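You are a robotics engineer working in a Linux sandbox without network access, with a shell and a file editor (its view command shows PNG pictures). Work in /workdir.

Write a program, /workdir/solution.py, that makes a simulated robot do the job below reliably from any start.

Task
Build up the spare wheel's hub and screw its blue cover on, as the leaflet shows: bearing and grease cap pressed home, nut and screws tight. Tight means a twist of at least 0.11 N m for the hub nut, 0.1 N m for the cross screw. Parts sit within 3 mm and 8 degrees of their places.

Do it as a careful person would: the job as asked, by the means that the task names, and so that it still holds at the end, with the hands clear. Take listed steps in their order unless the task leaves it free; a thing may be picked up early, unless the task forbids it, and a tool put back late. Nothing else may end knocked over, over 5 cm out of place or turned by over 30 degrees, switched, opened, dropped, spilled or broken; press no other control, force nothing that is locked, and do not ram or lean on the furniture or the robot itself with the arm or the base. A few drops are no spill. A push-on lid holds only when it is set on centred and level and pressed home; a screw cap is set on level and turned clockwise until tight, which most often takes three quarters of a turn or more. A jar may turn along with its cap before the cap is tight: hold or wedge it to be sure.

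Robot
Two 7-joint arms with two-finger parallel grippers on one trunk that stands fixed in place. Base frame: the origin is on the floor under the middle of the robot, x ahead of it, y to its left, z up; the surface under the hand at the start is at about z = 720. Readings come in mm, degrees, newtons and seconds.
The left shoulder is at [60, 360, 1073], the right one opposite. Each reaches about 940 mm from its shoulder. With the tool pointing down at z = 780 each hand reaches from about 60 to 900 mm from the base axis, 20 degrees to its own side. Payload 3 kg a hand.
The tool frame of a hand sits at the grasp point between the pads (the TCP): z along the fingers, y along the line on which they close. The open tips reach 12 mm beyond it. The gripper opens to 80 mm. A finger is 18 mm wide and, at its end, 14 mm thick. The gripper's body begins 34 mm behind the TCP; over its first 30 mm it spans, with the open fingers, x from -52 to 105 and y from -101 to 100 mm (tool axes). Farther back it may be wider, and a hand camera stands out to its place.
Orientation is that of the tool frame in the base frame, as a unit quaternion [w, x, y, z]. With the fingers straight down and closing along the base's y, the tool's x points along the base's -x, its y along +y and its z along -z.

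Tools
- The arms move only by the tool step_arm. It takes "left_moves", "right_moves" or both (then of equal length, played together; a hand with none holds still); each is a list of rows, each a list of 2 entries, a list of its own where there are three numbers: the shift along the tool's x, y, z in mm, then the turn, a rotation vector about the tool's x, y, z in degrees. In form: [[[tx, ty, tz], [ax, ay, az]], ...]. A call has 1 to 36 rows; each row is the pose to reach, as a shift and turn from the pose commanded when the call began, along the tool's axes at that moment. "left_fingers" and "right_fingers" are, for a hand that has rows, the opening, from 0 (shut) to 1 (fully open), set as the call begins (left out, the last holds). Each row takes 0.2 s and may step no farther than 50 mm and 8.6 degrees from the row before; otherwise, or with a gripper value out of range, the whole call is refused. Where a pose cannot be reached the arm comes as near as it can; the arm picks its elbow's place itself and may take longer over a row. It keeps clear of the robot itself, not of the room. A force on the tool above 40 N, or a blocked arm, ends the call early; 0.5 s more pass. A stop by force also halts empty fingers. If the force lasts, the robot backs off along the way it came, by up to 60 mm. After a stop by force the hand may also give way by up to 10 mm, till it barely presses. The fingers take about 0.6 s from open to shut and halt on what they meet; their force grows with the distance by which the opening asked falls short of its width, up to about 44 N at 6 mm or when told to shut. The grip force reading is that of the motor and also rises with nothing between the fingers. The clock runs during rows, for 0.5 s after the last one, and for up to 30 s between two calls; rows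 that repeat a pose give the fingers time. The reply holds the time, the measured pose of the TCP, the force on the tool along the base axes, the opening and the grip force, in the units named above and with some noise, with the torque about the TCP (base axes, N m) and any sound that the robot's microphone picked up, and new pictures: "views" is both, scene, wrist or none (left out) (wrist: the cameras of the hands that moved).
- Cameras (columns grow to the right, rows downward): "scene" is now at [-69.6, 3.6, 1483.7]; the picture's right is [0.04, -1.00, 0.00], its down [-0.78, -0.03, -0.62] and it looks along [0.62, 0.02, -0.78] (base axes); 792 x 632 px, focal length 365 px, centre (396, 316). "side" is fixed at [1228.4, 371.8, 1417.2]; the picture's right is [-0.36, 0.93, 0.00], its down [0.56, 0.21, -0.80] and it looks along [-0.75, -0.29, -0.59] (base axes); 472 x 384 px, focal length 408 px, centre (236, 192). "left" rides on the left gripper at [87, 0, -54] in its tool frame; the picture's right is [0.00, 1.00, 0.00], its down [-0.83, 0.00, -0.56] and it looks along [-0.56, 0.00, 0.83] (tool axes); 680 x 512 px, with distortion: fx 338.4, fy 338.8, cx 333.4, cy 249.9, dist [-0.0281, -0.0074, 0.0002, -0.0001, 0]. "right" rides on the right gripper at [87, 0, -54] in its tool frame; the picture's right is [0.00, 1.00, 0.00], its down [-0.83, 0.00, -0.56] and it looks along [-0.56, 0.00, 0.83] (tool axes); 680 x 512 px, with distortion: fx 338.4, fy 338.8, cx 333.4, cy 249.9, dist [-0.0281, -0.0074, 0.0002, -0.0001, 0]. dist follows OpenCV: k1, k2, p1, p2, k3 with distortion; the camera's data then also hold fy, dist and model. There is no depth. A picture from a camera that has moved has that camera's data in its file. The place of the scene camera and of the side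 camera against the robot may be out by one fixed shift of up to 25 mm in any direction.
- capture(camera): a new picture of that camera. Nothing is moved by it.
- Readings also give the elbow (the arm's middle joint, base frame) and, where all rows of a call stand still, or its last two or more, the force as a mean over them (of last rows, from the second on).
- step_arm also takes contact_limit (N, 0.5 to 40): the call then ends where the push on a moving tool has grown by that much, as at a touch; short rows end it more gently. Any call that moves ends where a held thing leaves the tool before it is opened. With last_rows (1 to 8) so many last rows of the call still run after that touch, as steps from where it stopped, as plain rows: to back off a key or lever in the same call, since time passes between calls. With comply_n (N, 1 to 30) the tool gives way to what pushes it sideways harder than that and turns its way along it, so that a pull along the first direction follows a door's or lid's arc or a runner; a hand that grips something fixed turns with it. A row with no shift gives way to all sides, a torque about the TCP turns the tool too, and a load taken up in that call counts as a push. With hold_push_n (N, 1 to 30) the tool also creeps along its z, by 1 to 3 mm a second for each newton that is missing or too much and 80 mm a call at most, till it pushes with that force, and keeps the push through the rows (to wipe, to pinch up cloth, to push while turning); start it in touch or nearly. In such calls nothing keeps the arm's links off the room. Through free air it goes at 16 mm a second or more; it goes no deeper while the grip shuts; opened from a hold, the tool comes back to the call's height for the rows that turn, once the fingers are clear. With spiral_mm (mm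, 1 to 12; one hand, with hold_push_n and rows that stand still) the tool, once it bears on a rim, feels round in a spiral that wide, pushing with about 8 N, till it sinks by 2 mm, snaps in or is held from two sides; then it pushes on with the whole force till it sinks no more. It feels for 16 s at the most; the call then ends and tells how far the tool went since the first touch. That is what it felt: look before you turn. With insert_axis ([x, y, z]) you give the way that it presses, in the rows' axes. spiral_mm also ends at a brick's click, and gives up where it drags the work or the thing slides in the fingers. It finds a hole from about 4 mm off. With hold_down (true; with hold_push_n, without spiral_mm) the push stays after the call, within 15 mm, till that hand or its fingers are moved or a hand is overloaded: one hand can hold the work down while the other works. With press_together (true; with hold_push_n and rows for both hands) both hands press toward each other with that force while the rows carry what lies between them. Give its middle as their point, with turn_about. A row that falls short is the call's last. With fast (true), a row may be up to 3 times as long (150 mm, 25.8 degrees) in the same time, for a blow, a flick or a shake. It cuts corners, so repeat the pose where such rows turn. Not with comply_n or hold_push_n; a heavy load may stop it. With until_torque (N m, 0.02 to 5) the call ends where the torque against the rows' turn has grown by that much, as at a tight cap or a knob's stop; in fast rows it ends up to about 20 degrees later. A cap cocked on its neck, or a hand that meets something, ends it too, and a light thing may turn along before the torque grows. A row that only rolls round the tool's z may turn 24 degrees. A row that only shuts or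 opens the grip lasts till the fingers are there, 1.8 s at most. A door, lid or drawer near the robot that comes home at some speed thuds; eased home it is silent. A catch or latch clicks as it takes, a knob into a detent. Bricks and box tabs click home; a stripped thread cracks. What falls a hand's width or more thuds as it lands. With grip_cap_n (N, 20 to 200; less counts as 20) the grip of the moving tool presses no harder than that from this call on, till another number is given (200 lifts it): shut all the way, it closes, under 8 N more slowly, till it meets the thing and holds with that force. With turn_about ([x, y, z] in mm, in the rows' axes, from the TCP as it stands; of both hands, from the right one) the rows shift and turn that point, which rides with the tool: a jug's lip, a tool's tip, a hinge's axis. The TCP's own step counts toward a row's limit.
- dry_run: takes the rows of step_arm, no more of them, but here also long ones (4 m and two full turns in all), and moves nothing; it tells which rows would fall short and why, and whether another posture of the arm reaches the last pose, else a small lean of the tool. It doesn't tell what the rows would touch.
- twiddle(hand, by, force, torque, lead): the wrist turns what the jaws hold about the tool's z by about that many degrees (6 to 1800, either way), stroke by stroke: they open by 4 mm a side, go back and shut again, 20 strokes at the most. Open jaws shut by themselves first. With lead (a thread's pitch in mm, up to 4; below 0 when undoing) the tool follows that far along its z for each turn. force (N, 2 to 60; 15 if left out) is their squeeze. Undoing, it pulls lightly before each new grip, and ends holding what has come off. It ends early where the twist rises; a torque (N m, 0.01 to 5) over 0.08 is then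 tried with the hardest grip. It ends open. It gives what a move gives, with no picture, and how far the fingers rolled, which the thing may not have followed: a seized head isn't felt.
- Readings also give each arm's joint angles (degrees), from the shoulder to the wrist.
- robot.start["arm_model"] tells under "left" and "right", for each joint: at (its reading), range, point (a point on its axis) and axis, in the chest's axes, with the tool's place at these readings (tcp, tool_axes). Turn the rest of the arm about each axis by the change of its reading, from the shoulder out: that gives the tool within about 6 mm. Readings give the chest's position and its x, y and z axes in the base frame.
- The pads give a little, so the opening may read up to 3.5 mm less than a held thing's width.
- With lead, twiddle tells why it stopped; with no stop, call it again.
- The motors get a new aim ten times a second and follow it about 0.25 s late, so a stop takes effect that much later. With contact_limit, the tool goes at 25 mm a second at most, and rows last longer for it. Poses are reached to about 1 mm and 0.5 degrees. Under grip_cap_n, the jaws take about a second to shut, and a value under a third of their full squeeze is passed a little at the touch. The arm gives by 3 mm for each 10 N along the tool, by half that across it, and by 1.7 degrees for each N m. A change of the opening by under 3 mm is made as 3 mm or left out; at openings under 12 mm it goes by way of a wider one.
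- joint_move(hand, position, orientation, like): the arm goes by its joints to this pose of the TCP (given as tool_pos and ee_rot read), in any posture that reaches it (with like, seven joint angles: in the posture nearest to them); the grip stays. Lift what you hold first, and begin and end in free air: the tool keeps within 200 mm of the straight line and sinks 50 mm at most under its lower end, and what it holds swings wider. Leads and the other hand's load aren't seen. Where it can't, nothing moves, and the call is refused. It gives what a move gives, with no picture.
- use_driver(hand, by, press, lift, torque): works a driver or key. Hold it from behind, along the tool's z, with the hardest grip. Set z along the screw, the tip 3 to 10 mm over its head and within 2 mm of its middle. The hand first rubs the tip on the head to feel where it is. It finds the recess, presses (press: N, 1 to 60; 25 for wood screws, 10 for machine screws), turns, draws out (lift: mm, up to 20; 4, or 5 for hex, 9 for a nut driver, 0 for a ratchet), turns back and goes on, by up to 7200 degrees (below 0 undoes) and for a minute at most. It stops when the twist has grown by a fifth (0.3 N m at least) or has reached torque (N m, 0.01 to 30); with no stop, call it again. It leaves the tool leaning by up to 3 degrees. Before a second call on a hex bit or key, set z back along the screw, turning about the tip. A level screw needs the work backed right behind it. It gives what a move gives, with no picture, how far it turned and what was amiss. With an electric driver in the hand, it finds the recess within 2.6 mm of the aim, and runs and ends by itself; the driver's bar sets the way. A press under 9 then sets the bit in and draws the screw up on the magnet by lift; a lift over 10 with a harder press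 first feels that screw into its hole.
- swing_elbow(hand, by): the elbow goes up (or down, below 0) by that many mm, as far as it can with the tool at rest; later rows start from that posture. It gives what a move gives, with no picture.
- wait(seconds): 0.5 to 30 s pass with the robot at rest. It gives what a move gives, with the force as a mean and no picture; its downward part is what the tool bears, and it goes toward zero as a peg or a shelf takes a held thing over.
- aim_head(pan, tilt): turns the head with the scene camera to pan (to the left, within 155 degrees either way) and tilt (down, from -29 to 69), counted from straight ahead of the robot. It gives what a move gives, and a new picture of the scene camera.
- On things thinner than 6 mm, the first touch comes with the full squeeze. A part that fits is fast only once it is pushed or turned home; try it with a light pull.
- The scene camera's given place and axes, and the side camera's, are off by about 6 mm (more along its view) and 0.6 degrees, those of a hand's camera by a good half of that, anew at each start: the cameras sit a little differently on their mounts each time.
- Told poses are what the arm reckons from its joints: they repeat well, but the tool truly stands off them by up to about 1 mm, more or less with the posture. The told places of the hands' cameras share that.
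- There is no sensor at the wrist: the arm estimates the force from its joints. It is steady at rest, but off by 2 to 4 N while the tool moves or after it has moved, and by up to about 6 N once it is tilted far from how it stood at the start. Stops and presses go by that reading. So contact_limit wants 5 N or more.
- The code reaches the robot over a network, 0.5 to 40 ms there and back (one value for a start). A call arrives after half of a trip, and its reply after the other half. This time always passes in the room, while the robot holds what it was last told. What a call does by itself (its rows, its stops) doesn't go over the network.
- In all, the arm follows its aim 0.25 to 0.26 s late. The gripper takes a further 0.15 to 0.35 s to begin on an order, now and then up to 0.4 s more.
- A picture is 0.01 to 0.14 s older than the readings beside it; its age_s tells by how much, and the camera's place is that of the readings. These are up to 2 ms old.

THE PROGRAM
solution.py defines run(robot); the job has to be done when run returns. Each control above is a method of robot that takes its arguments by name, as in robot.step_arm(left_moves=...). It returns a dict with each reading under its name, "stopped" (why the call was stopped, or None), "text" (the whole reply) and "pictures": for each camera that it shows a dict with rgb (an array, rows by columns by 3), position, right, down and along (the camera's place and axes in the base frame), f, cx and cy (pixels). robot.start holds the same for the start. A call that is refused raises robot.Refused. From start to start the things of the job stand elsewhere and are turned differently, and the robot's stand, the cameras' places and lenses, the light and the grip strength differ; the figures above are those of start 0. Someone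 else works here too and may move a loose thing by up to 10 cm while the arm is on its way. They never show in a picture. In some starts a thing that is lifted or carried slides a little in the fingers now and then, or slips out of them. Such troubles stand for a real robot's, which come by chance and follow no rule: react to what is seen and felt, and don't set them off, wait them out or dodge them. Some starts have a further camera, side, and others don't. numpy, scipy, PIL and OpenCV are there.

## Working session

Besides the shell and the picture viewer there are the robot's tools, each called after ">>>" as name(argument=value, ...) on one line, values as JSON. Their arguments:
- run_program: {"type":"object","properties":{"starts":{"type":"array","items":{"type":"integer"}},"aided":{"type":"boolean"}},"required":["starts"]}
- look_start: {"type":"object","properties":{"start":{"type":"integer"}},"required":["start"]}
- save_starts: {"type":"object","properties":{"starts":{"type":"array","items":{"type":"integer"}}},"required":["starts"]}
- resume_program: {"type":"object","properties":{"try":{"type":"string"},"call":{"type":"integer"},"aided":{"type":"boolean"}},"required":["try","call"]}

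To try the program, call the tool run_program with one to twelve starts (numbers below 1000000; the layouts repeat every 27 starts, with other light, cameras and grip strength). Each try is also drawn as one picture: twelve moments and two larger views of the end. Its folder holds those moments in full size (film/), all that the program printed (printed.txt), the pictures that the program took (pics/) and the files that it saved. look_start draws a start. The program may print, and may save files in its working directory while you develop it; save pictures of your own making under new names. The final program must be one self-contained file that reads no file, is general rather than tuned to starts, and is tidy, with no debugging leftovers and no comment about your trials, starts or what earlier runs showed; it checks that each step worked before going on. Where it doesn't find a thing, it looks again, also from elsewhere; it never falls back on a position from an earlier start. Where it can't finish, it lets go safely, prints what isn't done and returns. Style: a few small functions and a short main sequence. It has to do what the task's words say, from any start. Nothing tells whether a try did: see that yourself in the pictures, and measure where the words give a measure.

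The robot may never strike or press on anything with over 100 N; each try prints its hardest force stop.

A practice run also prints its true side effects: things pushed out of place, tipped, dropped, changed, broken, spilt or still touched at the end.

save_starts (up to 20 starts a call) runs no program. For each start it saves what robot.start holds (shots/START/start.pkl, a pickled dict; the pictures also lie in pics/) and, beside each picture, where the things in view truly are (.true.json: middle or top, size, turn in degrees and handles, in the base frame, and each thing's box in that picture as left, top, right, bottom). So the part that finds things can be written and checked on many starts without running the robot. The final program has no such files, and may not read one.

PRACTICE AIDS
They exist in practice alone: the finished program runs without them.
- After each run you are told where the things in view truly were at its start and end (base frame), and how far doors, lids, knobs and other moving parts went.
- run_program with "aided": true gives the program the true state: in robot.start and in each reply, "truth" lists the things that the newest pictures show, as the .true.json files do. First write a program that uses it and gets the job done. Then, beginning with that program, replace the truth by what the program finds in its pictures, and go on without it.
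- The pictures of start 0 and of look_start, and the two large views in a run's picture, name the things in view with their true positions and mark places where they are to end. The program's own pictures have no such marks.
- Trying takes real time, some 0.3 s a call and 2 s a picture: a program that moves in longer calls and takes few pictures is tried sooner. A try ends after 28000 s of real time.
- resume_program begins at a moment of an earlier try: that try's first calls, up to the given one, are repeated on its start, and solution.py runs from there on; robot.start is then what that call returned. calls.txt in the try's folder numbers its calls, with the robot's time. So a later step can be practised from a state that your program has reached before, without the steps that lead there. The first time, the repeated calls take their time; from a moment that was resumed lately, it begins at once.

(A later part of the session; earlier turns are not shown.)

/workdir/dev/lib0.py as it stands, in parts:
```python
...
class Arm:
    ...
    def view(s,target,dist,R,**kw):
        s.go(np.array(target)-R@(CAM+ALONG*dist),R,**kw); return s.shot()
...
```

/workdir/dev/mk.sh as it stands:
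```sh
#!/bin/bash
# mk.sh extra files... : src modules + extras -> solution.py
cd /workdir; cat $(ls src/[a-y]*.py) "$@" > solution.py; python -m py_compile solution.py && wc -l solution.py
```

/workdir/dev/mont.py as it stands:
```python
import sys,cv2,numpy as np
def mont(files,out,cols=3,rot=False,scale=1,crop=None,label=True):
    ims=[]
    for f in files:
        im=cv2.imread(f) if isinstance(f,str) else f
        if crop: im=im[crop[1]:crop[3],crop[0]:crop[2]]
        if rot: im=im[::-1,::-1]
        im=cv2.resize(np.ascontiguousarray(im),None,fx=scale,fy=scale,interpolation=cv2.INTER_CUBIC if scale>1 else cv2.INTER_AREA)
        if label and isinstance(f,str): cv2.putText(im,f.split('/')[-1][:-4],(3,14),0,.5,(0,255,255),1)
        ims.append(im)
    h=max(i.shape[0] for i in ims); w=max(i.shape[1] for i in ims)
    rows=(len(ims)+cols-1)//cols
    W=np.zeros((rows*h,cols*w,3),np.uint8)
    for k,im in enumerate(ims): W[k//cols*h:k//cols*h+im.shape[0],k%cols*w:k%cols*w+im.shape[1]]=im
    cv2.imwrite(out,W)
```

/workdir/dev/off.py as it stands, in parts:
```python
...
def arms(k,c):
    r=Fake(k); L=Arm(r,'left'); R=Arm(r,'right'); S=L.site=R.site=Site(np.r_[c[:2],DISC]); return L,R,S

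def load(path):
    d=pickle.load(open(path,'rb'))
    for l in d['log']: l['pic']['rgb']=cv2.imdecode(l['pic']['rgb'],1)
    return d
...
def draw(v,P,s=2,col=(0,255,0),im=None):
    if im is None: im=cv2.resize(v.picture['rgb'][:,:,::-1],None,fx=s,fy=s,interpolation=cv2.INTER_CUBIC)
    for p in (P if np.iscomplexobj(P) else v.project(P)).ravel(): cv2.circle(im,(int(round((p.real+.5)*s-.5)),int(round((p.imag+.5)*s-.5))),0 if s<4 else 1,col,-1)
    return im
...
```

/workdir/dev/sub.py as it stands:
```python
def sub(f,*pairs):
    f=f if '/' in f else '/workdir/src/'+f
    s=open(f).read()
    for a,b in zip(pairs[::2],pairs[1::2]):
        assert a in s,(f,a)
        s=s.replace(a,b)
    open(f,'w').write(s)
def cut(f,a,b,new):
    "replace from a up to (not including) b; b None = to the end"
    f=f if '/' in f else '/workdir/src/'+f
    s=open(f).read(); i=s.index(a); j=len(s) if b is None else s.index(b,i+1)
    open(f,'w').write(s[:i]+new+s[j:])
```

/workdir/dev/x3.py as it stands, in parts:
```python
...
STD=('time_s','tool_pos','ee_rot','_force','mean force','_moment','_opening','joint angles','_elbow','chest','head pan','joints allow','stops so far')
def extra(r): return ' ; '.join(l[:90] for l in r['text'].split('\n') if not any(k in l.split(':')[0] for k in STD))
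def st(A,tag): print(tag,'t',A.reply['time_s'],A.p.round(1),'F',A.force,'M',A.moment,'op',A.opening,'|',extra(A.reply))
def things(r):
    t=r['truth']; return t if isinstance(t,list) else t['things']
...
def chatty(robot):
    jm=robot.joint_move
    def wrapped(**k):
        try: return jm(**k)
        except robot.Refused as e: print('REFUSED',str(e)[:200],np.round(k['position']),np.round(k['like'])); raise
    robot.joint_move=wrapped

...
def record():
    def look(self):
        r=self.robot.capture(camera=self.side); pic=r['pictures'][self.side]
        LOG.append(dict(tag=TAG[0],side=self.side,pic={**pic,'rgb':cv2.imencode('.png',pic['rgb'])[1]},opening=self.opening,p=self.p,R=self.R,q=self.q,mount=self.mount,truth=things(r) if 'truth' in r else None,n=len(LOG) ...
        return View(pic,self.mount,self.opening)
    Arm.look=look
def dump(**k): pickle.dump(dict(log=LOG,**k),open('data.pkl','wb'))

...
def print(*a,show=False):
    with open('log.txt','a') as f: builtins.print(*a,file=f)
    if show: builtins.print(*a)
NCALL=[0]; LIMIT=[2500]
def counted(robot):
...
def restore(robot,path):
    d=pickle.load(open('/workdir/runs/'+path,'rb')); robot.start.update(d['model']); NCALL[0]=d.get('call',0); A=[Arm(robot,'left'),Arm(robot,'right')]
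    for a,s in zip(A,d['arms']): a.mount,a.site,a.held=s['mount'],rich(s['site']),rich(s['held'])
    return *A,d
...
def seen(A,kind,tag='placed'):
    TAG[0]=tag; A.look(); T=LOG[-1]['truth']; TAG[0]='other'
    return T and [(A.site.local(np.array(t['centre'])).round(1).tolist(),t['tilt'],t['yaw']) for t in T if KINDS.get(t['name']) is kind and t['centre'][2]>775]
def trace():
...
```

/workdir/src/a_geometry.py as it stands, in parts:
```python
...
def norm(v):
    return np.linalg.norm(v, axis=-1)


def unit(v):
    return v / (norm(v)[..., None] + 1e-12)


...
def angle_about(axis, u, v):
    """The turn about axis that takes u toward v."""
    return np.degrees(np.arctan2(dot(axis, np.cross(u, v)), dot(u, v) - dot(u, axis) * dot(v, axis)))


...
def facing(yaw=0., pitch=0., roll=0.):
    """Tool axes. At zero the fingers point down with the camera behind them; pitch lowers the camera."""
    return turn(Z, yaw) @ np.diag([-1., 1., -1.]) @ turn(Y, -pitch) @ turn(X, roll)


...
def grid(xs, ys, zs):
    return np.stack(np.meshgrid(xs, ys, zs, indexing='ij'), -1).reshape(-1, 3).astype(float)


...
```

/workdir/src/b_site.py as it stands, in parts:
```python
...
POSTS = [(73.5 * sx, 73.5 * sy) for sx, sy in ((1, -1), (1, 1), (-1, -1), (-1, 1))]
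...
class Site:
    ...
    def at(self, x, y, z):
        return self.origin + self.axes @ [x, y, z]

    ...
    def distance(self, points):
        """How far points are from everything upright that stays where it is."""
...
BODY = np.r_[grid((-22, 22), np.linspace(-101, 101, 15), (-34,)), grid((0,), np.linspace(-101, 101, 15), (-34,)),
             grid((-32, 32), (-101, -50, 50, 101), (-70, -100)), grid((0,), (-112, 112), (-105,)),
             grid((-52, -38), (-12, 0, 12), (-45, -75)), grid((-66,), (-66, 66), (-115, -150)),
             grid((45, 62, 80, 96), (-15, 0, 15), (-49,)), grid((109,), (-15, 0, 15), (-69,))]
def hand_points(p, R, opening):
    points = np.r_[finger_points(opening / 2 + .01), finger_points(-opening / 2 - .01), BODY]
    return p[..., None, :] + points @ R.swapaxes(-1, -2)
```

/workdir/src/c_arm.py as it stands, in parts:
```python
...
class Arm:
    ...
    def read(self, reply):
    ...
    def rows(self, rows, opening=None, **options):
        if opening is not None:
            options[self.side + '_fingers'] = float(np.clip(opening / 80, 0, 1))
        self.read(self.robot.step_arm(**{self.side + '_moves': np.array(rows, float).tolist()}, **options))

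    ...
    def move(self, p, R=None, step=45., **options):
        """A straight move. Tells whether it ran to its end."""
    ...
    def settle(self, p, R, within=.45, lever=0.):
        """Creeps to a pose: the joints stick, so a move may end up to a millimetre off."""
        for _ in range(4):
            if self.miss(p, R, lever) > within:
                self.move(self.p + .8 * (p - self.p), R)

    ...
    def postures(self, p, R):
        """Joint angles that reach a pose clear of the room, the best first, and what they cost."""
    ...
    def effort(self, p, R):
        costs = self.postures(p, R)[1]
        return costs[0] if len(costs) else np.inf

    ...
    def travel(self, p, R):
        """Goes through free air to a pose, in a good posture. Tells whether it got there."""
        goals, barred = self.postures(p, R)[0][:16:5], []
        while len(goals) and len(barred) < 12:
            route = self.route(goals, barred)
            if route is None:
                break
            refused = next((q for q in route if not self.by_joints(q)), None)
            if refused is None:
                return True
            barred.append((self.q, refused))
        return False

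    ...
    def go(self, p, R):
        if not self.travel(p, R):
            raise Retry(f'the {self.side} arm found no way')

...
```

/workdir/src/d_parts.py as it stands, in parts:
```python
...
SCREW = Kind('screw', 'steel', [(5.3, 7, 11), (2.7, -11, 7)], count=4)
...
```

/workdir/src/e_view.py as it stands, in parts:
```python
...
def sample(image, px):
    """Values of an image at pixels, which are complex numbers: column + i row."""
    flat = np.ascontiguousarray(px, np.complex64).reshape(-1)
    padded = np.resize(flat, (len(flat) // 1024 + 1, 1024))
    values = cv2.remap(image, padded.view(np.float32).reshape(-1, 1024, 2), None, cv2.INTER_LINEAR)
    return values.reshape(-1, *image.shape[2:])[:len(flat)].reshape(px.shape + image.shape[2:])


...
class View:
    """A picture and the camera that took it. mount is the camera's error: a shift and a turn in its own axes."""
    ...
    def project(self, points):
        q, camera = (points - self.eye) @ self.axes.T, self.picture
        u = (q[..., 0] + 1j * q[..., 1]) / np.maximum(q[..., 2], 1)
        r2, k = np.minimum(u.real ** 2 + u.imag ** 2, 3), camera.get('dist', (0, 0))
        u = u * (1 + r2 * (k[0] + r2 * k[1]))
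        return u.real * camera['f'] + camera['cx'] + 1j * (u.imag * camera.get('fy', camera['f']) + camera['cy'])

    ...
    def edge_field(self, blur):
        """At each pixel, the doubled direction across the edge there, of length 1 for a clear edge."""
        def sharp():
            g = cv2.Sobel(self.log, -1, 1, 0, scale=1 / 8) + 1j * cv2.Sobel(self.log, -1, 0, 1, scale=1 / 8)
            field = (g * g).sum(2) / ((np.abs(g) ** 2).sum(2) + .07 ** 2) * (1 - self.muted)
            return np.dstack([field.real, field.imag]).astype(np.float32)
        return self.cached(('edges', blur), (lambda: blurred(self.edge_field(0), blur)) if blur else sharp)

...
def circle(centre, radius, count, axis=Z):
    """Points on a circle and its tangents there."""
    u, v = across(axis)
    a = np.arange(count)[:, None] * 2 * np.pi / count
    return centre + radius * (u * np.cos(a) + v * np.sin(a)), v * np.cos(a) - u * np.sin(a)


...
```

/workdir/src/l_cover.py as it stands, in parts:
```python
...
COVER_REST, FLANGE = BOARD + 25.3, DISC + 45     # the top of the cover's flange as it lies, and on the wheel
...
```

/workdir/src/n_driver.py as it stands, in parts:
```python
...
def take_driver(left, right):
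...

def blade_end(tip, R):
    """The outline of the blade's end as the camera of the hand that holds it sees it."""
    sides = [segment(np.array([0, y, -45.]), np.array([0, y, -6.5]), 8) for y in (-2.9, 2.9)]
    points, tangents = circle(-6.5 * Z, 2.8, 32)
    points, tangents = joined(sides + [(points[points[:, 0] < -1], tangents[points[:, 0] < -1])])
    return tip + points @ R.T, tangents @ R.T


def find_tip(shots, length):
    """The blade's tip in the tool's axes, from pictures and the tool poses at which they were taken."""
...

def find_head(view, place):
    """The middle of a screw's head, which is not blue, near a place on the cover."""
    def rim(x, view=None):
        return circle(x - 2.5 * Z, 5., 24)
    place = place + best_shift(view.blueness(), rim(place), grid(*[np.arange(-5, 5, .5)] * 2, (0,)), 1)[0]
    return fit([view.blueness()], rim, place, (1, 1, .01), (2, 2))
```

View /workdir/v/a.png

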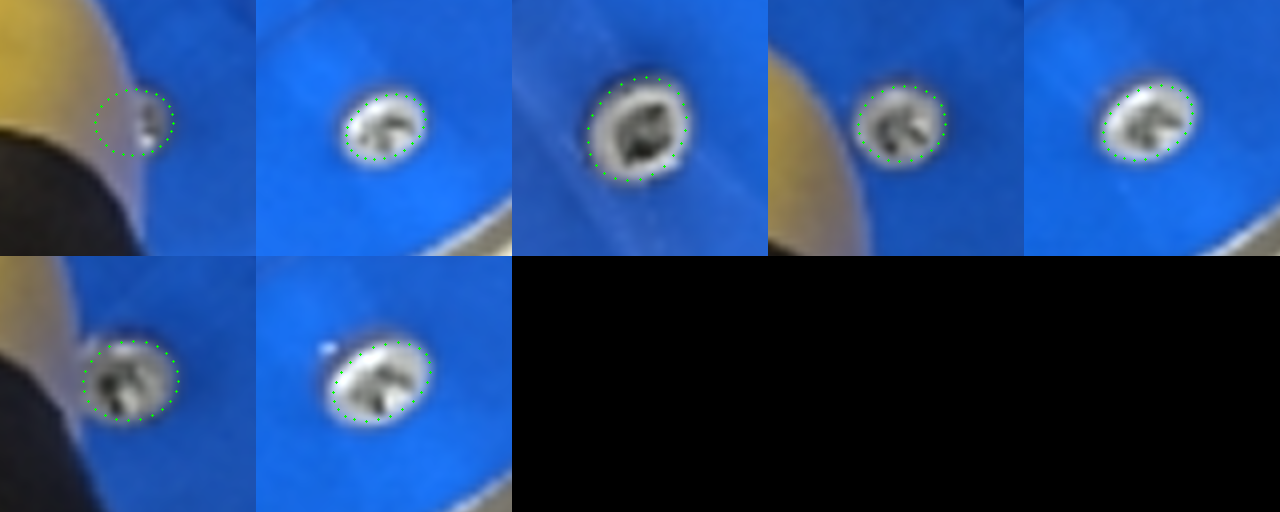

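```bash
cd /workdir; cat > dev/e13.py <<'E'
FROM='041_start7/ck_14.pkl'
def run(robot):
    record(); chatty(robot); counted(robot); trace()
    L,R,d=restore(robot,FROM); S=L.site; LIMIT[0]=NCALL[0]+200
    try:
        take_driver(L,R); print('held',L.held.offset,L.held.axis,L.opening)
        TAG[0]='tip'
        for x,y,yaw in ((60,270,0),(130,400,-90),(30,380,-90)):
            L.go(S.at(x,y,FLANGE+215),facing(yaw)); v=L.look(); print(find_tip([(v,L.p,L.R)],183))
        TAG[0]='head'
        tip=np.array([-.4,-1.7,183])
        for post,kw in zip(POSTS[:2],(dict(by=720,press=10,lift=4,torque=.3),dict(by=720,press=20,lift=4,torque=.2))):
            head=S.at(*post,FLANGE+4.5); Rr=facing(0)
            L.go(head+20*Z+15*X-Rr@tip,Rr); v=L.look(); head,q=find_head(v,head); print('head',head,q,seen(L,SCREW))
            L.move(head+6*Z-Rr@tip,Rr); L.settle(head+6*Z-Rr@tip,Rr,.4,lever=183); st(L,'over'); L.look()
            for i in range(2):
                L.read(robot.use_driver(hand='left',**kw)); print([l for l in L.reply['text'].split('\n') if not any(k in l.split(':')[0] for k in STD)]); st(L,'driven'); print(L.q,L.R[:,2],seen(L,SCREW))
                L.move(head+6*Z-L.R@tip)
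            L.move(L.p+20*Z)
    except (GiveUp,Retry) as e: print('GIVEUP',e,show=True)
    finally: dump()
E
dev/mk.sh dev/x3.py dev/e13.py
```

```text
1602 solution.py
```

>>> resume_program(try="041_start7", call=562, aided=true)

```text
start 7: the program ran to its end; ended at 914 s after 38 calls; force stops 1, the hardest at 40 N; side effects: fw driver is still touched; picture: runs/044_start7/film.png
truly, at the start (base frame, mm): spacer middle [601.0, 540.0, 737.0], turned -175.0 degrees; dust seal middle [652.0, 560.0, 735.0], turned -30.0 degrees; axle washer middle [562.0, 495.0, 743.0], turned -90.0 degrees; rubber bush middle [491.0, 645.0, 737.0], turned 145.0 degrees; rubber bush middle [460.0, 591.0, 737.0], turned -167.0 degrees; rubber bush middle [487.0, 536.0, 737.0], turned -90.0 degrees; rubber bush middle [605.0, 492.0, 737.0], turned -37.0 degrees; blue cover middle [452.0, -150.0, 772.0], turned -90.0 degrees; ball bearing middle [666.0, 471.0, 737.0], turned 89.0 degrees; hub nut middle [562.0, 555.0, 737.0], turned -90.0 degrees; grease cap middle [589.0, 654.0, 751.0], turned 146.0 degrees; cross screw middle [394.0, 619.0, 736.0], turned 20.0 degrees; cross screw middle [394.0, 589.0, 736.0], turned -82.0 degrees; cross screw middle [432.0, 536.0, 743.0], turned -90.0 degrees; cross screw middle [432.0, 489.0, 743.0], turned -90.0 degrees; spare wheel middle [437.0, 215.0, 779.0], turned -90.0 degrees
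truly, at the end (base frame, mm): blue cover middle [435.0, 215.0, 837.0], turned -90.0 degrees; grease cap middle [436.0, 216.0, 803.0], turned -113.0 degrees; cross screw middle [394.0, 620.0, 736.0], turned 76.0 degrees; cross screw middle [395.0, 589.0, 736.0], turned -27.0 degrees; cross screw middle [509.0, 290.0, 816.0], turned 16.0 degrees; cross screw middle [510.0, 143.0, 817.0], turned -20.0 degrees; cross screwdriver middle [562.0, 594.0, 959.0], turned 27.0 degrees; old engine middle [586.0, -606.0, 852.0], turned -90.0 degrees
GIVEUP the left arm was stopped on its way
```

```bash
cd /workdir; cat $(ls -d runs/044*)/log.txt | head -70 | cut -c1-420
```

```text
  driver grasp 50 0
  again screwdriver t 851.9 1.58->1.58 tilt 86->86 err [  0.59 -13.94  -2.7 ] [  0.57 -13.6   -2.7 ] 0
driver t 859.7 [337.5 476.3 792.9] F [ 0.1  0.6 -1.3] M [-0.11  0.06  0.  ] op 32.2 | 
reach in t 883.5 [ 559.7   39.7 1028.2] F [-0.2  1.5 -2. ] M [0.17 0.49 0.03] op 5.1 | 
reach in t 900.4 [ 560.2   39.6 1126.8] F [-0.1  0.8  1.7] M [-0.34 -0.03  0.07] op 28.6 | 
held [-0.2  0.4 66.8] [ 0.01  0.   -1.  ] 28.6
(array([ -1.  ,  -0.25, 183.  ]), np.float64(0.40713922175846695))
STOP call 600 stopped (left hand): the force on the tool passed its limit at 40 N (the reading left [559.5, 592.0, 1039.3] [-0.3, -0.6, 1.0] [-18.7, 2.5, -6.1, 120.3, -0.5, 57.4, -100.2] _run_code><module>>run>go>travel><genexpr>>by_joints
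GIVEUP the left arm was stopped on its way
```

```bash
cd /workdir; cat > /tmp/ed.py <<'E'
exec(open('/workdir/dev/sub.py').read())
sub('c_arm.py',"""        goals, barred = self.postures(p, R)[0][:16:5], []
""","""        if self.site.distance(hand_points(p, R, self.opening)).min() < 1:
            return False
        goals, barred = self.postures(p, R)[0][:16:5], []
""")
E
python /tmp/ed.py; cat > dev/c9.py <<'E'
exec(open('/workdir/dev/off.py').read())
np.set_printoptions(precision=2)
d=load('runs/044_start7/data.pkl'); L=[l for l in d['log'] if l['tag']=='tip']; ims=[]
for i,l in enumerate(L):
    v=View(l['pic'],l['mount']); t=l['p']+183*l['R'][:,2]; px=v.project(t); c,r=int(px.real),int(px.imag)
    ims.append(l['pic']['rgb'][:,:,::-1]); ims.append(draw(v,t[None],8)[(r-24)*8:(r+40)*8,(c-22)*8:(c+22)*8])
mont(ims,'v/a.png',4)
E
python dev/c9.py
```

```text
(no output)
```

View /workdir/v/a.png

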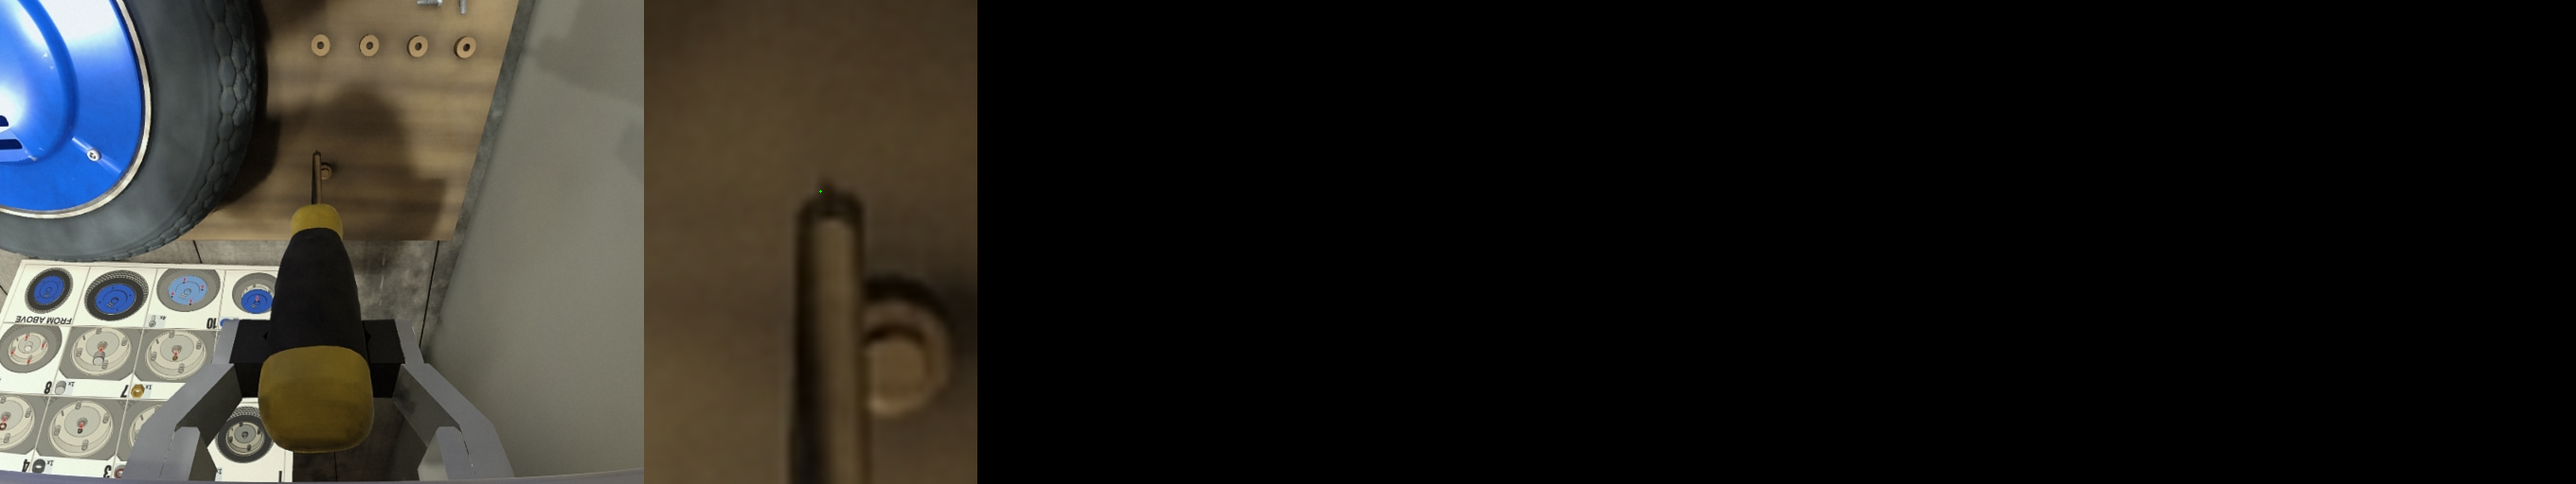

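```bash
cd /workdir; cat > dev/c9.py <<'E'
exec(open('/workdir/dev/off.py').read())
np.set_printoptions(precision=2)
ims=[]
for run,tip in (('043',(-.43,-1.75)),('044',(0,.9))):
    d=load(f'runs/{run}_start7/data.pkl'); L=[l for l in d['log'] if l['tag']=='tip' and l['side']=='left']; E=0; B=0
    for l in L:
        v=View(l['pic'],l['mount']); P=l['p']+(grid(np.arange(-8,16,.05),np.arange(-8,8,.05),(183,))+[*tip,0])@l['R'].T
        px=v.project(P).reshape(480,320); E=E+norm(sample(v.edge_field(0),px))/len(L); B=B+sample(v.log.mean(2),px)/len(L)
    for I in (E*255,(B-B.min())/np.ptp(B)*255):
        I=cv2.cvtColor(I.astype(np.uint8),cv2.COLOR_GRAY2BGR)
        for x in range(0,480,40):
            for y in range(0,320,40): cv2.circle(I,(y,x),1,(0,255,0) if (x,y)!=(160,160) else (0,0,255),-1)
        ims.append(I)
mont(ims,'v/a.png',4)
E
python dev/c9.py
```

```text
(no output)
```

View /workdir/v/a.png

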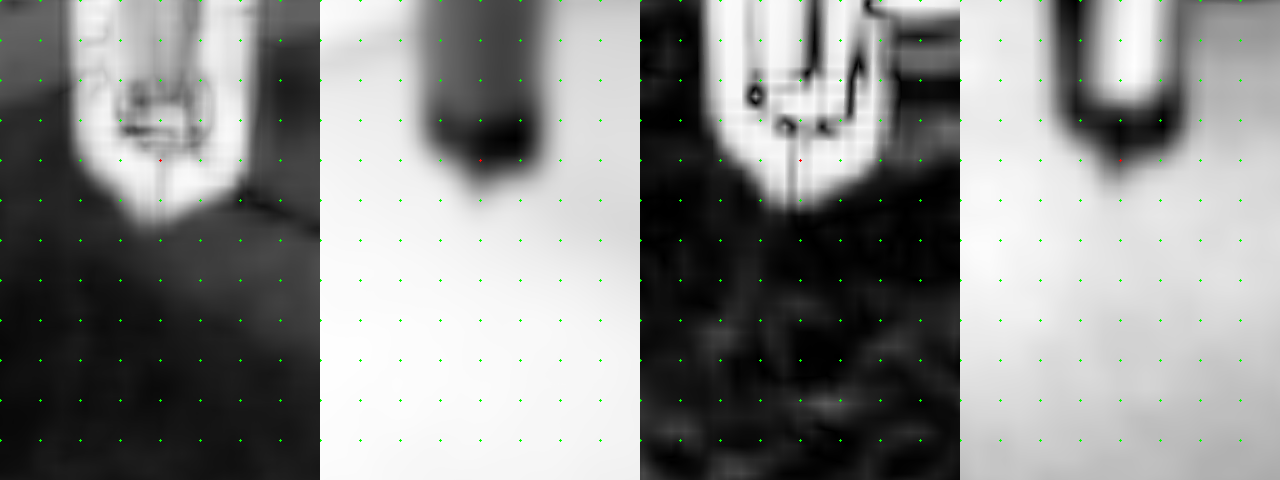

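```bash
cd /workdir; cat > /tmp/ed.py <<'E'
exec(open('/workdir/dev/sub.py').read())
cut('n_driver.py','def blade_end','def find_head','''def find_tip(view, p, R, guess, reach):
    """The blade's tip in the tool's axes, by the four sides of its black end, and how clear the faintest is."""
    offsets = guess + grid(*[np.arange(-reach, reach, .2)] * 2, (0,))
    sides = ((grid((-2.5, -1.7, -.9), (-3,), (0,)), -Y), (grid((-2.5, -1.7, -.9), (3,), (0,)), Y),
             (grid((0,), (-2, -1.2, 1.2, 2), (0,)), X), (grid((-2.7,), (-1, 0, 1), (0,)), -X))

    def light(points):
        return sample(view.log.mean(2), view.project(p + (offsets[:, None] + points) @ R.T)).mean(1)
    steps = np.array([light(side + .7 * out) - light(side - .7 * out) for side, out in sides])
    best = (np.sign(steps) * np.sqrt(np.abs(steps))).sum(0).argmax()
    return offsets[best], steps[:, best].min()


''')
E
python /tmp/ed.py; cat > dev/c9.py <<'E'
exec(open('/workdir/dev/off.py').read())
np.set_printoptions(precision=2)
for run in ('043','044'):
    d=load(f'runs/{run}_start7/data.pkl'); L=[l for l in d['log'] if l['tag']=='tip' and l['side']=='left']
    for l in L: print(find_tip(View(l['pic'],l['mount']),l['p'],l['R'],183*Z,14))
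E
python dev/c9.py
```

```text
(array([ -0.4,  -1.6, 183. ]), np.float32(0.2207942))
(array([ -0.,  -1., 183.]), np.float32(0.24770355))
(array([  0.4,  -1.4, 183. ]), np.float32(0.26021576))
(array([ -0.4,  -1.6, 183. ]), np.float32(0.2785704))
(array([  0.4,  -1.6, 183. ]), np.float32(0.28734827))
(array([ -8.4,   7. , 183. ]), np.float32(0.16609597))
```

```bash
cd /workdir; cat > dev/e13.py <<'E'
FROM='041_start7/ck_14.pkl'
def run(robot):
    record(); chatty(robot); counted(robot); trace()
    L,R,d=restore(robot,FROM); S=L.site; LIMIT[0]=NCALL[0]+200
    try:
        take_driver(L,R); print('held',L.held.offset,L.held.axis,L.opening)
        TAG[0]='tip'
        tip=183*Z
        for post,kw in zip(POSTS[:2],(dict(by=720,press=10,lift=4,torque=.3),dict(by=720,press=20,lift=4,torque=.2))):
            head=S.at(*post,FLANGE+4.5); Rr=facing(0)
            for i in range(2):
                hover=head+15*Z-18*np.sign(post[1])*Y-Rr@tip
                L.move(hover,Rr) if i else L.go(hover,Rr)
                v=L.look(); head,q=find_head(v,head); tip,c=find_tip(v,L.p,L.R,tip,7); print('head',head,q,'tip',tip,c,seen(L,SCREW))
                L.move(head+6*Z-Rr@tip,Rr); L.settle(head+6*Z-Rr@tip,Rr,.4,lever=183); st(L,'over'); print(L.p+L.R@tip-head,L.q); L.look()
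                L.read(robot.use_driver(hand='left',**kw)); print([l for l in L.reply['text'].split('\n') if not any(k in l.split(':')[0] for k in STD)]); st(L,'driven'); print(L.q,L.R[:,2],L.p+L.R@tip-head,seen(L,SCREW))
                L.move(L.p+15*Z)
                Rr=facing(angle_about(Z,Y,L.R[:,1])); L.move(head+20*Z-Rr@tip,Rr); Rr=facing(0); L.go(head+20*Z-Rr@tip,Rr)
        L.look()
    except (GiveUp,Retry) as e: print('GIVEUP',e,show=True)
    finally: dump()
E
dev/mk.sh dev/x3.py dev/e13.py
```

```text
1594 solution.py
```

>>> resume_program(try="041_start7", call=562, aided=true)

```text
start 7: the program ran to its end; ended at 1031 s after 97 calls; force stops 1, the hardest at 44 N; side effects: fw driver is still touched; picture: runs/045_start7/film.png
truly, at the start (base frame, mm): spacer middle [601.0, 540.0, 737.0], turned -175.0 degrees; dust seal middle [652.0, 560.0, 735.0], turned -30.0 degrees; axle washer middle [562.0, 495.0, 743.0], turned -90.0 degrees; rubber bush middle [491.0, 645.0, 737.0], turned 145.0 degrees; rubber bush middle [460.0, 591.0, 737.0], turned -167.0 degrees; rubber bush middle [487.0, 536.0, 737.0], turned -90.0 degrees; rubber bush middle [605.0, 492.0, 737.0], turned -37.0 degrees; blue cover middle [452.0, -150.0, 772.0], turned -90.0 degrees; ball bearing middle [666.0, 471.0, 737.0], turned 89.0 degrees; hub nut middle [562.0, 555.0, 737.0], turned -90.0 degrees; grease cap middle [589.0, 654.0, 751.0], turned 146.0 degrees; cross screw middle [394.0, 619.0, 736.0], turned 20.0 degrees; cross screw middle [394.0, 589.0, 736.0], turned -82.0 degrees; cross screw middle [432.0, 536.0, 743.0], turned -90.0 degrees; cross screw middle [432.0, 489.0, 743.0], turned -90.0 degrees; spare wheel middle [437.0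, 215.0, 779.0], turned -90.0 degrees
truly, at the end (base frame, mm): blue cover middle [435.0, 214.0, 837.0], turned -90.0 degrees; grease cap middle [436.0, 216.0, 803.0], turned -113.0 degrees; cross screw middle [395.0, 589.0, 736.0], turned -27.0 degrees; cross screw middle [509.0, 289.0, 816.0], turned -21.0 degrees; cross screw middle [509.0, 142.0, 816.0], turned -45.0 degrees; cross screwdriver middle [510.0, 293.0, 951.0], turned 129.0 degrees; spare wheel middle [436.0, 216.0, 779.0], turned -90.0 degrees; wheel board middle [432.0, 195.0, 738.0], turned -90.0 degrees; leaflet middle [809.0, 249.0, 853.0], turned -92.0 degrees; old engine middle [586.0, -606.0, 852.0], turned -90.0 degrees
```

```bash
cd /workdir; cat $(ls -d runs/045*)/log.txt | head -70 | cut -c1-520
```

```text
  driver grasp 50 0
  again screwdriver t 850.4 1.58->1.58 tilt 86->86 err [  0.59 -13.94  -2.7 ] [  0.6  -13.48  -2.7 ] 0
driver t 859.9 [337.9 476.3 793.1] F [ 0.1  0.5 -1.4] M [-0.12  0.02  0.02] op 32.2 | 
reach in t 883.9 [ 559.7   39.3 1027.5] F [ 0.   1.5 -1.9] M [0.13 0.48 0.16] op 4.9 | 
reach in t 900.0 [ 560.1   40.  1127.1] F [0.4 0.9 1.5] M [-0.06  0.03  0.03] op 28.6 | 
held [-0.17 -0.27 67.1 ] [ 0.  0. -1.] 28.6
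head [509.78 142.12 827.65] 0.4411764705882353 tip [ -0.4  -2.  183. ] 0.2710364 [([71.4, 75.3, 815.8], 0, 16.0), ([72.3, -71.7, 816.8], 0, -20.0)]
over t 912.8 [ 509.6  143.7 1016.3] F [-0.1  0.5  1.4] M [-0.09 -0.01 -0.1 ] op 28.6 | 
[-0.15 -0.42  5.65] [ 23.   -4.5   2.7 132.4   0.3  52.2  25.5]
STOP call 610 the twist has grown left [510.1, 142.6, 1006.5] [-1.3, 1.1, 5.4] [17.5, -4.1, 8.2, 133.8, 1.1, 49.2, -34.5] _run_module_as_main>_run_code><module>>run
['turned: 384.0', 'stopped: the twist has grown']
driven t 955.0 [ 510.1  142.6 1006.5] F [-1.3  1.1  5.4] M [-0.31  0.12  0.74] op 28.6 | turned: 384.0 ; stopped: the twist has grown
[ 17.5  -4.1   8.2 133.8   1.1  49.2 -34.5] [ 0.01 -0.01 -1.  ] [ 1.48 -2.83 -4.13] [([72.3, -71.7, 815.8], 0, -45.0)]
STOP call 613 stopped in row 1 (left hand): the force on the tool passed its limit at 44 N (th left [510.6, 142.5, 1011.7] [-1.0, 1.5, 0.1] [17.5, -4.3, 8.2, 133.3, 0.9, 49.9, -35.8] _run_module_as_main>_run_code><module>>run>move>rows
head [509.24 141.59 827.65] 0.47058823529411764 tip [  1.   -1.2 183. ] 0.22501683 [([71.4, 74.3, 815.8], 0, 16.0), ([71.3, -72.7, 815.8], 0, -45.0)]
over t 964.6 [ 511.4  144.  1016.6] F [-0.4  1.5  0.3] M [-0.14 -0.03  0.1 ] op 28.6 | 
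[0.06 0.48 5.97] [ 19.2  -4.2   6.2 131.9   1.   52.5  24.6]
STOP call 625 the twist has grown left [510.9, 141.5, 1006.5] [-0.6, 1.3, 2.5] [20.7, -3.5, 5.0, 133.0, 0.8, 50.2, -36.7] _run_module_as_main>_run_code><module>>run
['turned: 0.0', 'stopped: the twist has grown']
driven t 977.4 [ 510.9  141.5 1006.5] F [-0.6  1.3  2.5] M [-0.18 -0.03  0.1 ] op 28.9 | turned: 0.0 ; stopped: the twist has grown
[ 20.7  -3.5   5.  133.    0.8  50.2 -36.7] [ 0.   -0.01 -1.  ] [ 1.01 -1.16 -4.15] [([71.3, -72.7, 815.8], 0, -45.0)]
head [510.03 288.74 827.65] 0.38235294117647056 tip [  1.6  -0.8 183. ] 0.09261894 [([71.4, 74.3, 815.8], 0, 16.0), ([71.3, -72.7, 815.8], 0, -45.0)]
over t 987.6 [ 512.6  289.6 1017. ] F [-0.4  1.1 -0.5] M [-0.31 -0.05  0.02] op 28.9 | 
[ 0.97 -0.31  6.35] [ 11.9 -11.4  -3.  140.   -0.7  51.4   9.3]
STOP call 640 the twist has grown left [511.1, 290.3, 1006.6] [0.8, 1.1, 0.4] [15.0, -11.4, -6.5, 141.9, -0.2, 48.2, -28.8] _run_module_as_main>_run_code><module>>run
['turned: 0.0', 'stopped: the twist has grown']
driven t 1007.3 [ 511.1  290.3 1006.6] F [0.8 1.1 0.4] M [-0.09 -0.19 -0.01] op 28.9 | turned: 0.0 ; stopped: the twist has grown
[ 15.  -11.4  -6.5 141.9  -0.2  48.2 -28.8] [ 0.02 -0.02 -1.  ] [ 2.53 -2.29 -4.01] [([71.4, 74.3, 815.8], 0, -21.0), ([71.3, -72.7, 815.8], 0, -45.0)]
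head [508.42 288.25 827.65] 0.38235294117647056 tip [  4.8  -0.8 183. ] 0.110818386 [([71.4, 74.3, 815.8], 0, -21.0), ([71.3, -72.7, 815.8], 0, -45.0)]
over t 1015.2 [ 514.2  289.1 1016.8] F [-0.6  0.7 -0.3] M [-0.17  0.04  0.02] op 28.9 | 
[-0.12  0.4   6.18] [  7.5 -10.9   1.4 139.4   0.3  51.8   8.8]
STOP call 654 the twist has grown left [512.6, 286.6, 1006.2] [-1.1, 1.3, 1.3] [10.8, -10.8, -1.7, 141.4, 0.1, 48.4, -28.6] _run_module_as_main>_run_code><module>>run
['turned: 4.0', 'stopped: the twist has grown']
driven t 1027.7 [ 512.6  286.6 1006.2] F [-1.1  1.3  1.3] M [-0.3  -0.12  0.  ] op 28.9 | turned: 4.0 ; stopped: the twist has grown
[ 10.8 -10.8  -1.7 141.4   0.1  48.4 -28.6] [ 0.02 -0.01 -1.  ] [ 3.12 -1.23 -4.51] [([71.4, 74.3, 815.8], 0, -21.0), ([71.3, -72.7, 815.8], 0, -45.0)]
```

```bash
cd /workdir; cat > dev/e13.py <<'E'
FROM='041_start7/ck_14.pkl'
def run(robot):
    record(); chatty(robot); counted(robot); trace()
    L,R,d=restore(robot,FROM); S=L.site; LIMIT[0]=NCALL[0]+260
    try:
        take_driver(L,R); TAG[0]='tip'; tip=183*Z
        for post in POSTS[1::-1]:
            head=S.at(*post,FLANGE+4.5); Rr=facing(0)
            def scr():
                T=[t for t in things(robot.capture(camera='left')) if t['name']=='cross screw' and norm(t['centre']-head)<20]; return T and (T[0]['centre'][2],T[0]['yaw'])
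            for i in range(2):
                Rr=facing(60)
                L.go(head+15*Z+18*unit(S.at(0,0,FLANGE)-head)-Rr@tip,Rr)
                v=L.look(); head,q=find_head(v,head); tip,c=find_tip(v,L.p,L.R,tip,7); print('head',head,q,'tip',tip,c,scr())
                L.move(head+6*Z-Rr@tip,Rr); L.settle(head+6*Z-Rr@tip,Rr,.4,lever=183)
                L.read(robot.use_driver(hand='left',by=30 if post==POSTS[1] or i else 200,press=15,lift=0,torque=.2)); st(L,'driven'); print(L.q[6],L.p+L.R@tip-head,scr())
                done=False
                for j in range(16):
                    if L.q[6]<-185: break
                    L.rows([[[0,0,0],[0,0,15]]]*4,turn_about=tip.tolist(),hold_push_n=15); print('  ',L.q[6],L.moment[2],L.force,(L.p+L.R@tip-head).round(1),scr(),extra(L.reply)[:90])
                    if abs(L.moment[2])>1.2 or 'crack' in L.reply['text']: done=True; break
                L.rows([[[0,0,0],[0,0,-6]]]*2,turn_about=tip.tolist()); st(L,'back')
                L.move(L.p+15*Z,step=3); st(L,'up')
                if done: break
    except (GiveUp,Retry) as e: print('GIVEUP',e,show=True)
    finally: dump()
E
dev/mk.sh dev/x3.py dev/e13.py
```

```text
1599 solution.py
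```

>>> resume_program(try="041_start7", call=562, aided=true)

```text
start 7: the program ran to its end; ended at 1032 s after 100 calls; force stops 0; side effects: fw driver is still touched; picture: runs/046_start7/film.png
truly, at the start (base frame, mm): spacer middle [601.0, 540.0, 737.0], turned -175.0 degrees; dust seal middle [652.0, 560.0, 735.0], turned -30.0 degrees; axle washer middle [562.0, 495.0, 743.0], turned -90.0 degrees; rubber bush middle [491.0, 645.0, 737.0], turned 145.0 degrees; rubber bush middle [460.0, 591.0, 737.0], turned -167.0 degrees; rubber bush middle [487.0, 536.0, 737.0], turned -90.0 degrees; rubber bush middle [605.0, 492.0, 737.0], turned -37.0 degrees; blue cover middle [452.0, -150.0, 772.0], turned -90.0 degrees; ball bearing middle [666.0, 471.0, 737.0], turned 89.0 degrees; hub nut middle [562.0, 555.0, 737.0], turned -90.0 degrees; grease cap middle [589.0, 654.0, 751.0], turned 146.0 degrees; cross screw middle [394.0, 619.0, 736.0], turned 20.0 degrees; cross screw middle [394.0, 589.0, 736.0], turned -82.0 degrees; cross screw middle [432.0, 536.0, 743.0], turned -90.0 degrees; cross screw middle [432.0, 489.0, 743.0], turned -90.0 degrees; spare wheel middle [437.0, 215.0, 779.0], turned -90.0 degrees
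truly, at the end (base frame, mm): rubber bush middle [362.0, 289.0, 816.0], turned 112.0 degrees; blue cover middle [435.0, 215.0, 837.0], turned -90.0 degrees; grease cap middle [436.0, 216.0, 803.0], turned -113.0 degrees; cross screw middle [509.0, 290.0, 817.0], turned -18.0 degrees; cross screw middle [510.0, 143.0, 817.0], turned -143.0 degrees; cross screwdriver middle [511.0, 141.0, 927.0], turned -67.0 degrees; spare wheel middle [436.0, 216.0, 779.0], turned -90.0 degrees; wheel board middle [432.0, 195.0, 738.0], turned -90.0 degrees; leaflet middle [809.0, 249.0, 853.0], turned -92.0 degrees; old engine middle [586.0, -606.0, 852.0], turned -90.0 degrees
```

```bash
cd /workdir; cat $(ls -d runs/046*)/log.txt | tail -n +6| head -110 | cut -c1-180
```

```text
head [510.47 288.27 827.65] 0.47058823529411764 tip [  0.4  -1.2 183. ] 0.19096375 (816.0, 16.0)
STOP call 613 the twist has grown left [507.5, 291.6, 1006.9] [0.2, 0.4, 1.1] [22.4, -12.0, -13.7, 142.0, -3.2, 49.3, -25.2] _run_module_as_main>_run_code><module>>run
driven t 941.0 [ 507.5  291.6 1006.9] F [0.2 0.4 1.1] M [-0.04  0.09  0.  ] op 28.9 | turned: 5.0 ; stopped: the twist has grown
-25.2 [-2.85  1.45 -3.74] (816.0, -21.0)
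   -37.3 1.23 [-1.8  0.6 13.8] [-0.5  0.1 -4. ] (816.0, -21.0) 
back t 943.4 [ 509.   290.5 1006.5] F [-0.9  0.1 14.2] M [-0.22  0.11  0.02] op 31.2 | 
up t 944.9 [ 507.8  291.  1015.2] F [-0.2  0.3 -0.1] M [-0.21 -0.01 -0.01] op 31.2 | 
head [510.15 141.38 827.65] 0.29411764705882354 tip [ -0.2   0.8 183. ] 0.04749298 (817.0, -20.0)
driven t 979.1 [ 508.5  139.6 1006.3] F [-0.1  1.1  5.5] M [-0.49 -0.14  0.09] op 30.9 | turned: 199.0
-118.7 [-1.9  -0.8  -4.35] (816.0, 142.0)
   -134.0 -0.04 [ 0.9  1.9 13.3] [-1.2  0.  -4.2] (816.0, 127.0) 
   -148.7 0.04 [-0.9  1.6 15.6] [-0.7  0.2 -4.3] (816.0, 111.0) 
   -164.0 -0.04 [-2.   0.6 13.7] [-1.2  0.4 -4.2] (816.0, 96.0) 
   -178.8 -0.04 [-0.5  2.1 13.8] [-0.7  0.  -4.4] (816.0, 81.0) 
   -194.1 0.02 [-1.3  1.7 14.8] [-1.3  0.3 -4.3] (816.0, 66.0) 
back t 986.9 [ 511.3  139.9 1006.1] F [-0.6  0.8 15.1] M [-0.23 -0.02 -0.06] op 30.7 | 
up t 988.5 [ 509.6  141.2 1014.5] F [-1.4  1.7 -0.5] M [-0.33 -0.05  0.06] op 30.6 | 
head [509.4  141.83 827.65] 0.3235294117647059 tip [  2.8   0.6 183. ] 0.1663456 (816.0, 72.0)
driven t 1023.9 [ 512.   141.8 1005.6] F [1.2 1.1 7.4] M [-0.39 -0.04  0.  ] op 28.7 | turned: 29.0
-81.8 [ 2.29  1.68 -5.06] (816.0, -103.0)
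   -96.4 0.08 [-1.4  2.3 14.7] [ 2.5  0.9 -5.4] (816.0, -118.0) 
   -111.6 -0.12 [ 1.   0.4 14. ] [ 2.5  1.1 -5.3] (815.0, -133.0) 
   -126.7 0.01 [-0.8  0.7 13.8] [ 2.9  0.5 -5.3] (815.0, -143.0) 
   -139.4 1.63 [-1.   1.  13.5] [ 2.7  1.8 -6. ] (815.0, -143.0) 
back t 1030.3 [ 511.6  144.  1004.7] F [-0.6  1.6 13.1] M [-0.32  0.07  0.37] op 29.0 | 
up t 1032.0 [ 509.6  144.5 1005.7] F [ -0.4  -0.9 -20.4] M [-0.27 -0.05  0.59] op 29.0 | 
```

```bash
cd /workdir; cat dev/v5.py; python dev/v5.py | cut -c1-330
```

```text
import json,glob,numpy as np
seen=set()
for k in range(27):
    T={}
    for f in glob.glob(f'shots/{k}/pics/*.true.json')+glob.glob(f'shots/{k}/*.true.json'):
        j=json.load(open(f)); j=j if isinstance(j,list) else j['things']
        for t in j: T[(t['name'],tuple(t['centre']))]=t
    w=[t['centre'] for t in T.values() if t['name']=='spare wheel']+[np.add(t['centre'],(-125,-280,0)).tolist() for t in T.values() if t['name']=='axle washer']; w=w[0]
    out=[]
    for t in T.values():
        x,y,z=t['centre'][0]-w[0],t['centre'][1]-w[1],t['centre'][2]
        n=t['name']
        if n in('grease cap',) or (n in('ball bearing','spacer','dust seal','hub nut','rubber bush','axle washer') and (t['tilt']>5 or y>440)) or (n=='cross screw' and t['tilt']>5): out.append('%s(%d,%d,%d|%d)'%(n.split()[-1][:4],x,y,z-700,t['tilt']))
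    print(k,w[:2],' '.join(sorted(out)))
0 [437.0, 65.0] cap(125,444,51|0) scre(-33,337,36|80) scre(225,407,34|90) scre(73,471,24|81) seal(235,448,32|37) spac(239,258,30|45)
1 [437.0, 65.0] bush(-58,469,25|0) cap(-40,368,51|0) scre(131,472,31|180) scre(86,408,36|80)
2 [537.0, 65.0] bear(239,286,32|31) bush(225,468,25|0) bush(4,452,37|0) cap(141,446,51|0) scre(79,423,36|80) scre(93,372,36|80)
3 [487.0, 115.0] bush(190,453,37|0) cap(106,450,51|0) scre(-54,357,36|80) scre(-86,451,36|80) seal(10,465,32|37)
4 [537.0, 65.0] bush(137,468,25|180) cap(128,399,51|0) scre(-12,464,30|38) scre(-54,338,36|80) scre(2,466,24|81) seal(236,395,32|35) spac(255,334,25|180)
5 [537.0, 165.0] bush(171,452,37|0) cap(-6,456,51|0) scre(-54,347,36|80) scre(235,389,31|125) spac(238,309,30|51)
6 [437.0, 65.0] bush(191,473,28|90) bush(264,269,28|90) bush(55,476,28|149) cap(117,410,51|0) scre(-62,391,36|80) scre(33,382,36|80) seal(2,445,35|0)
7 [437.0, 215.0] cap(152,439,51|0) scre(-43,374,36|80) scre(-43,404,36|80)
8 [437.0, 65.0] cap(117,410,51|0) scre(-12,468,24|80) scre(-63,338,36|80) scre(47,358,36|80) seal(213,445,35|0) spac(239,273,30|45)
9 [437.0, 115.0] bush(181,449,37|0) cap(117,410,51|0) scre(-43,343,36|80) scre(-50,411,36|80) scre(58,473,24|80)
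10 [437.0, 165.0] bush(174,451,37|0) cap(117,410,51|0) scre(-13,439,36|80) scre(-47,349,36|80)
11 [487.0, 115.0] bush(47,453,37|0) cap(-6,456,51|0) scre(-31,364,36|80) seal(201,441,35|0)
12 [537.0, 115.0] bush(238,463,25|0) cap(139,438,51|0) scre(66,409,36|80) scre(99,355,36|80) seal(-8,454,35|0)
13 [537.0, 65.0] bush(-35,454,37|0) cap(110,440,51|0) scre(-45,341,36|80) scre(-56,378,36|80) scre(13,456,36|77)
14 [537.0, 65.0] cap(111,458,51|0) scre(-38,348,36|80) scre(-7,466,30|123) scre(37,344,36|80)
15 [437.0, 115.0] bush(-23,459,37|0) cap(131,445,51|0) scre(-32,374,36|80) scre(-41,342,36|80) scre(58,366,36|80)
16 [537.0, 115.0] cap(216,457,50|12) scre(-61,371,36|80) scre(0,243,36|80) scre(144,428,36|80) seal(34,444,35|0)
17 [437.0, 65.0] cap(117,410,51|0) scre(-35,428,36|80) scre(9,465,30|38)
18 [487.0, 115.0] bush(-83,456,37|0) bush(27,474,28|90) cap(52,385,51|0) scre(-58,362,36|80) scre(238,404,31|180) seal(214,451,35|0)
19 [437.0, 115.0] bush(-74,458,37|0) cap(51,439,51|0) nut(244,350,30|90) scre(-63,414,36|80) scre(202,448,36|80)
20 [537.0, 65.0] bush(-52,469,28|90) bush(187,470,28|90) cap(188,403,51|0) scre(-19,468,24|80) scre(-58,355,36|80) scre(0,247,36|80) seal(235,463,30|27)
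21 [437.0, 165.0] bush(66,469,26|11) cap(152,395,51|0) scre(-24,440,36|80) scre(244,356,24|81) seal(236,402,32|35)
22 [587.0, 65.0] bear(238,292,33|34) bush(161,458,37|0) cap(106,451,51|0) scre(22,361,36|80) scre(8,458,35|73)
23 [487.0, 115.0] bear(237,293,33|38) bush(-3,469,28|26) cap(48,397,51|0) scre(117,457,36|80) scre(5,239,36|80) scre(59,467,24|80)
24 [487.0, 115.0] bush(-38,458,37|0) cap(104,402,51|0) scre(166,372,36|80) scre(92,475,24|81) seal(213,449,35|0)
25 [487.0, 65.0] cap(115,459,51|0) scre(-28,376,36|80) scre(-35,338,36|80) scre(18,420,36|80)
26 [437.0, 115.0] cap(117,410,51|0) scre(-37,365,36|80) scre(-47,336,36|80) scre(43,409,36|80) seal(185,447,35|0)
```

```bash
cd /workdir; cat > dev/p1.py <<'E'
exec(open('/workdir/dev/off.py').read())
L,R,S=arms(7,(537,65))
S.leaflet=(0,0,225)
res=[]
for side in (1,-1):
  fine=(grid(np.linspace(-9,9,7),np.linspace(0,14,5),np.arange(12,-9.1,-1.5))+40*Y)*[1,side,1]
  for yaw,pitch,roll in grid(np.arange(-180,180,5),np.arange(-55,56,5),np.arange(0,50,5)):
    Rr=facing(yaw,pitch,side*roll)
    f=fine@Rr.T; o=(fine*[1,-1,1])@Rr.T
    if f[:,2].min()>o[:,2].min()+.01: continue
    dz=722.5-f[:,2].min(); h=hand_points(np.zeros(3),Rr,80)
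    rest=np.r_[h[-len(BODY):],o]
    if rest[:,2].min()+dz<735: continue
    low=f[f[:,2]+dz<733.5]
    lo=460-low[:,1].min(); hi=485-max(h[:,1].max(),f[:,1].max()); cl=(hi-lo)/2
    if cl<1.5: continue
    y=(lo+hi)/2; ff=f+[0,y,dz]
    hs=[ff[np.abs(ff[:,1]-a)<1.6,2].min(initial=740)-720 for a in (465,469,473,477,480)]
    eff=[L.effort(S.at(x,y,dz),Rr) for x in (-70,100,280)]
    res.append((cl,side,yaw,pitch,roll,np.array(hs),np.array(eff),Rr[:,2].round(2),(side*Rr[:,1]).round(2)))
res.sort(key=lambda r:-r[0]+.3*r[5][1:4].mean())
print(len(res))
for r in [r for r in res if np.isfinite(r[6]).all()][:25]: print('%.1f'%r[0],*r[1:])
print()
for r in res[:6]: print('%.1f'%r[0],*r[1:])
E
python dev/p1.py
```

```text
0
```

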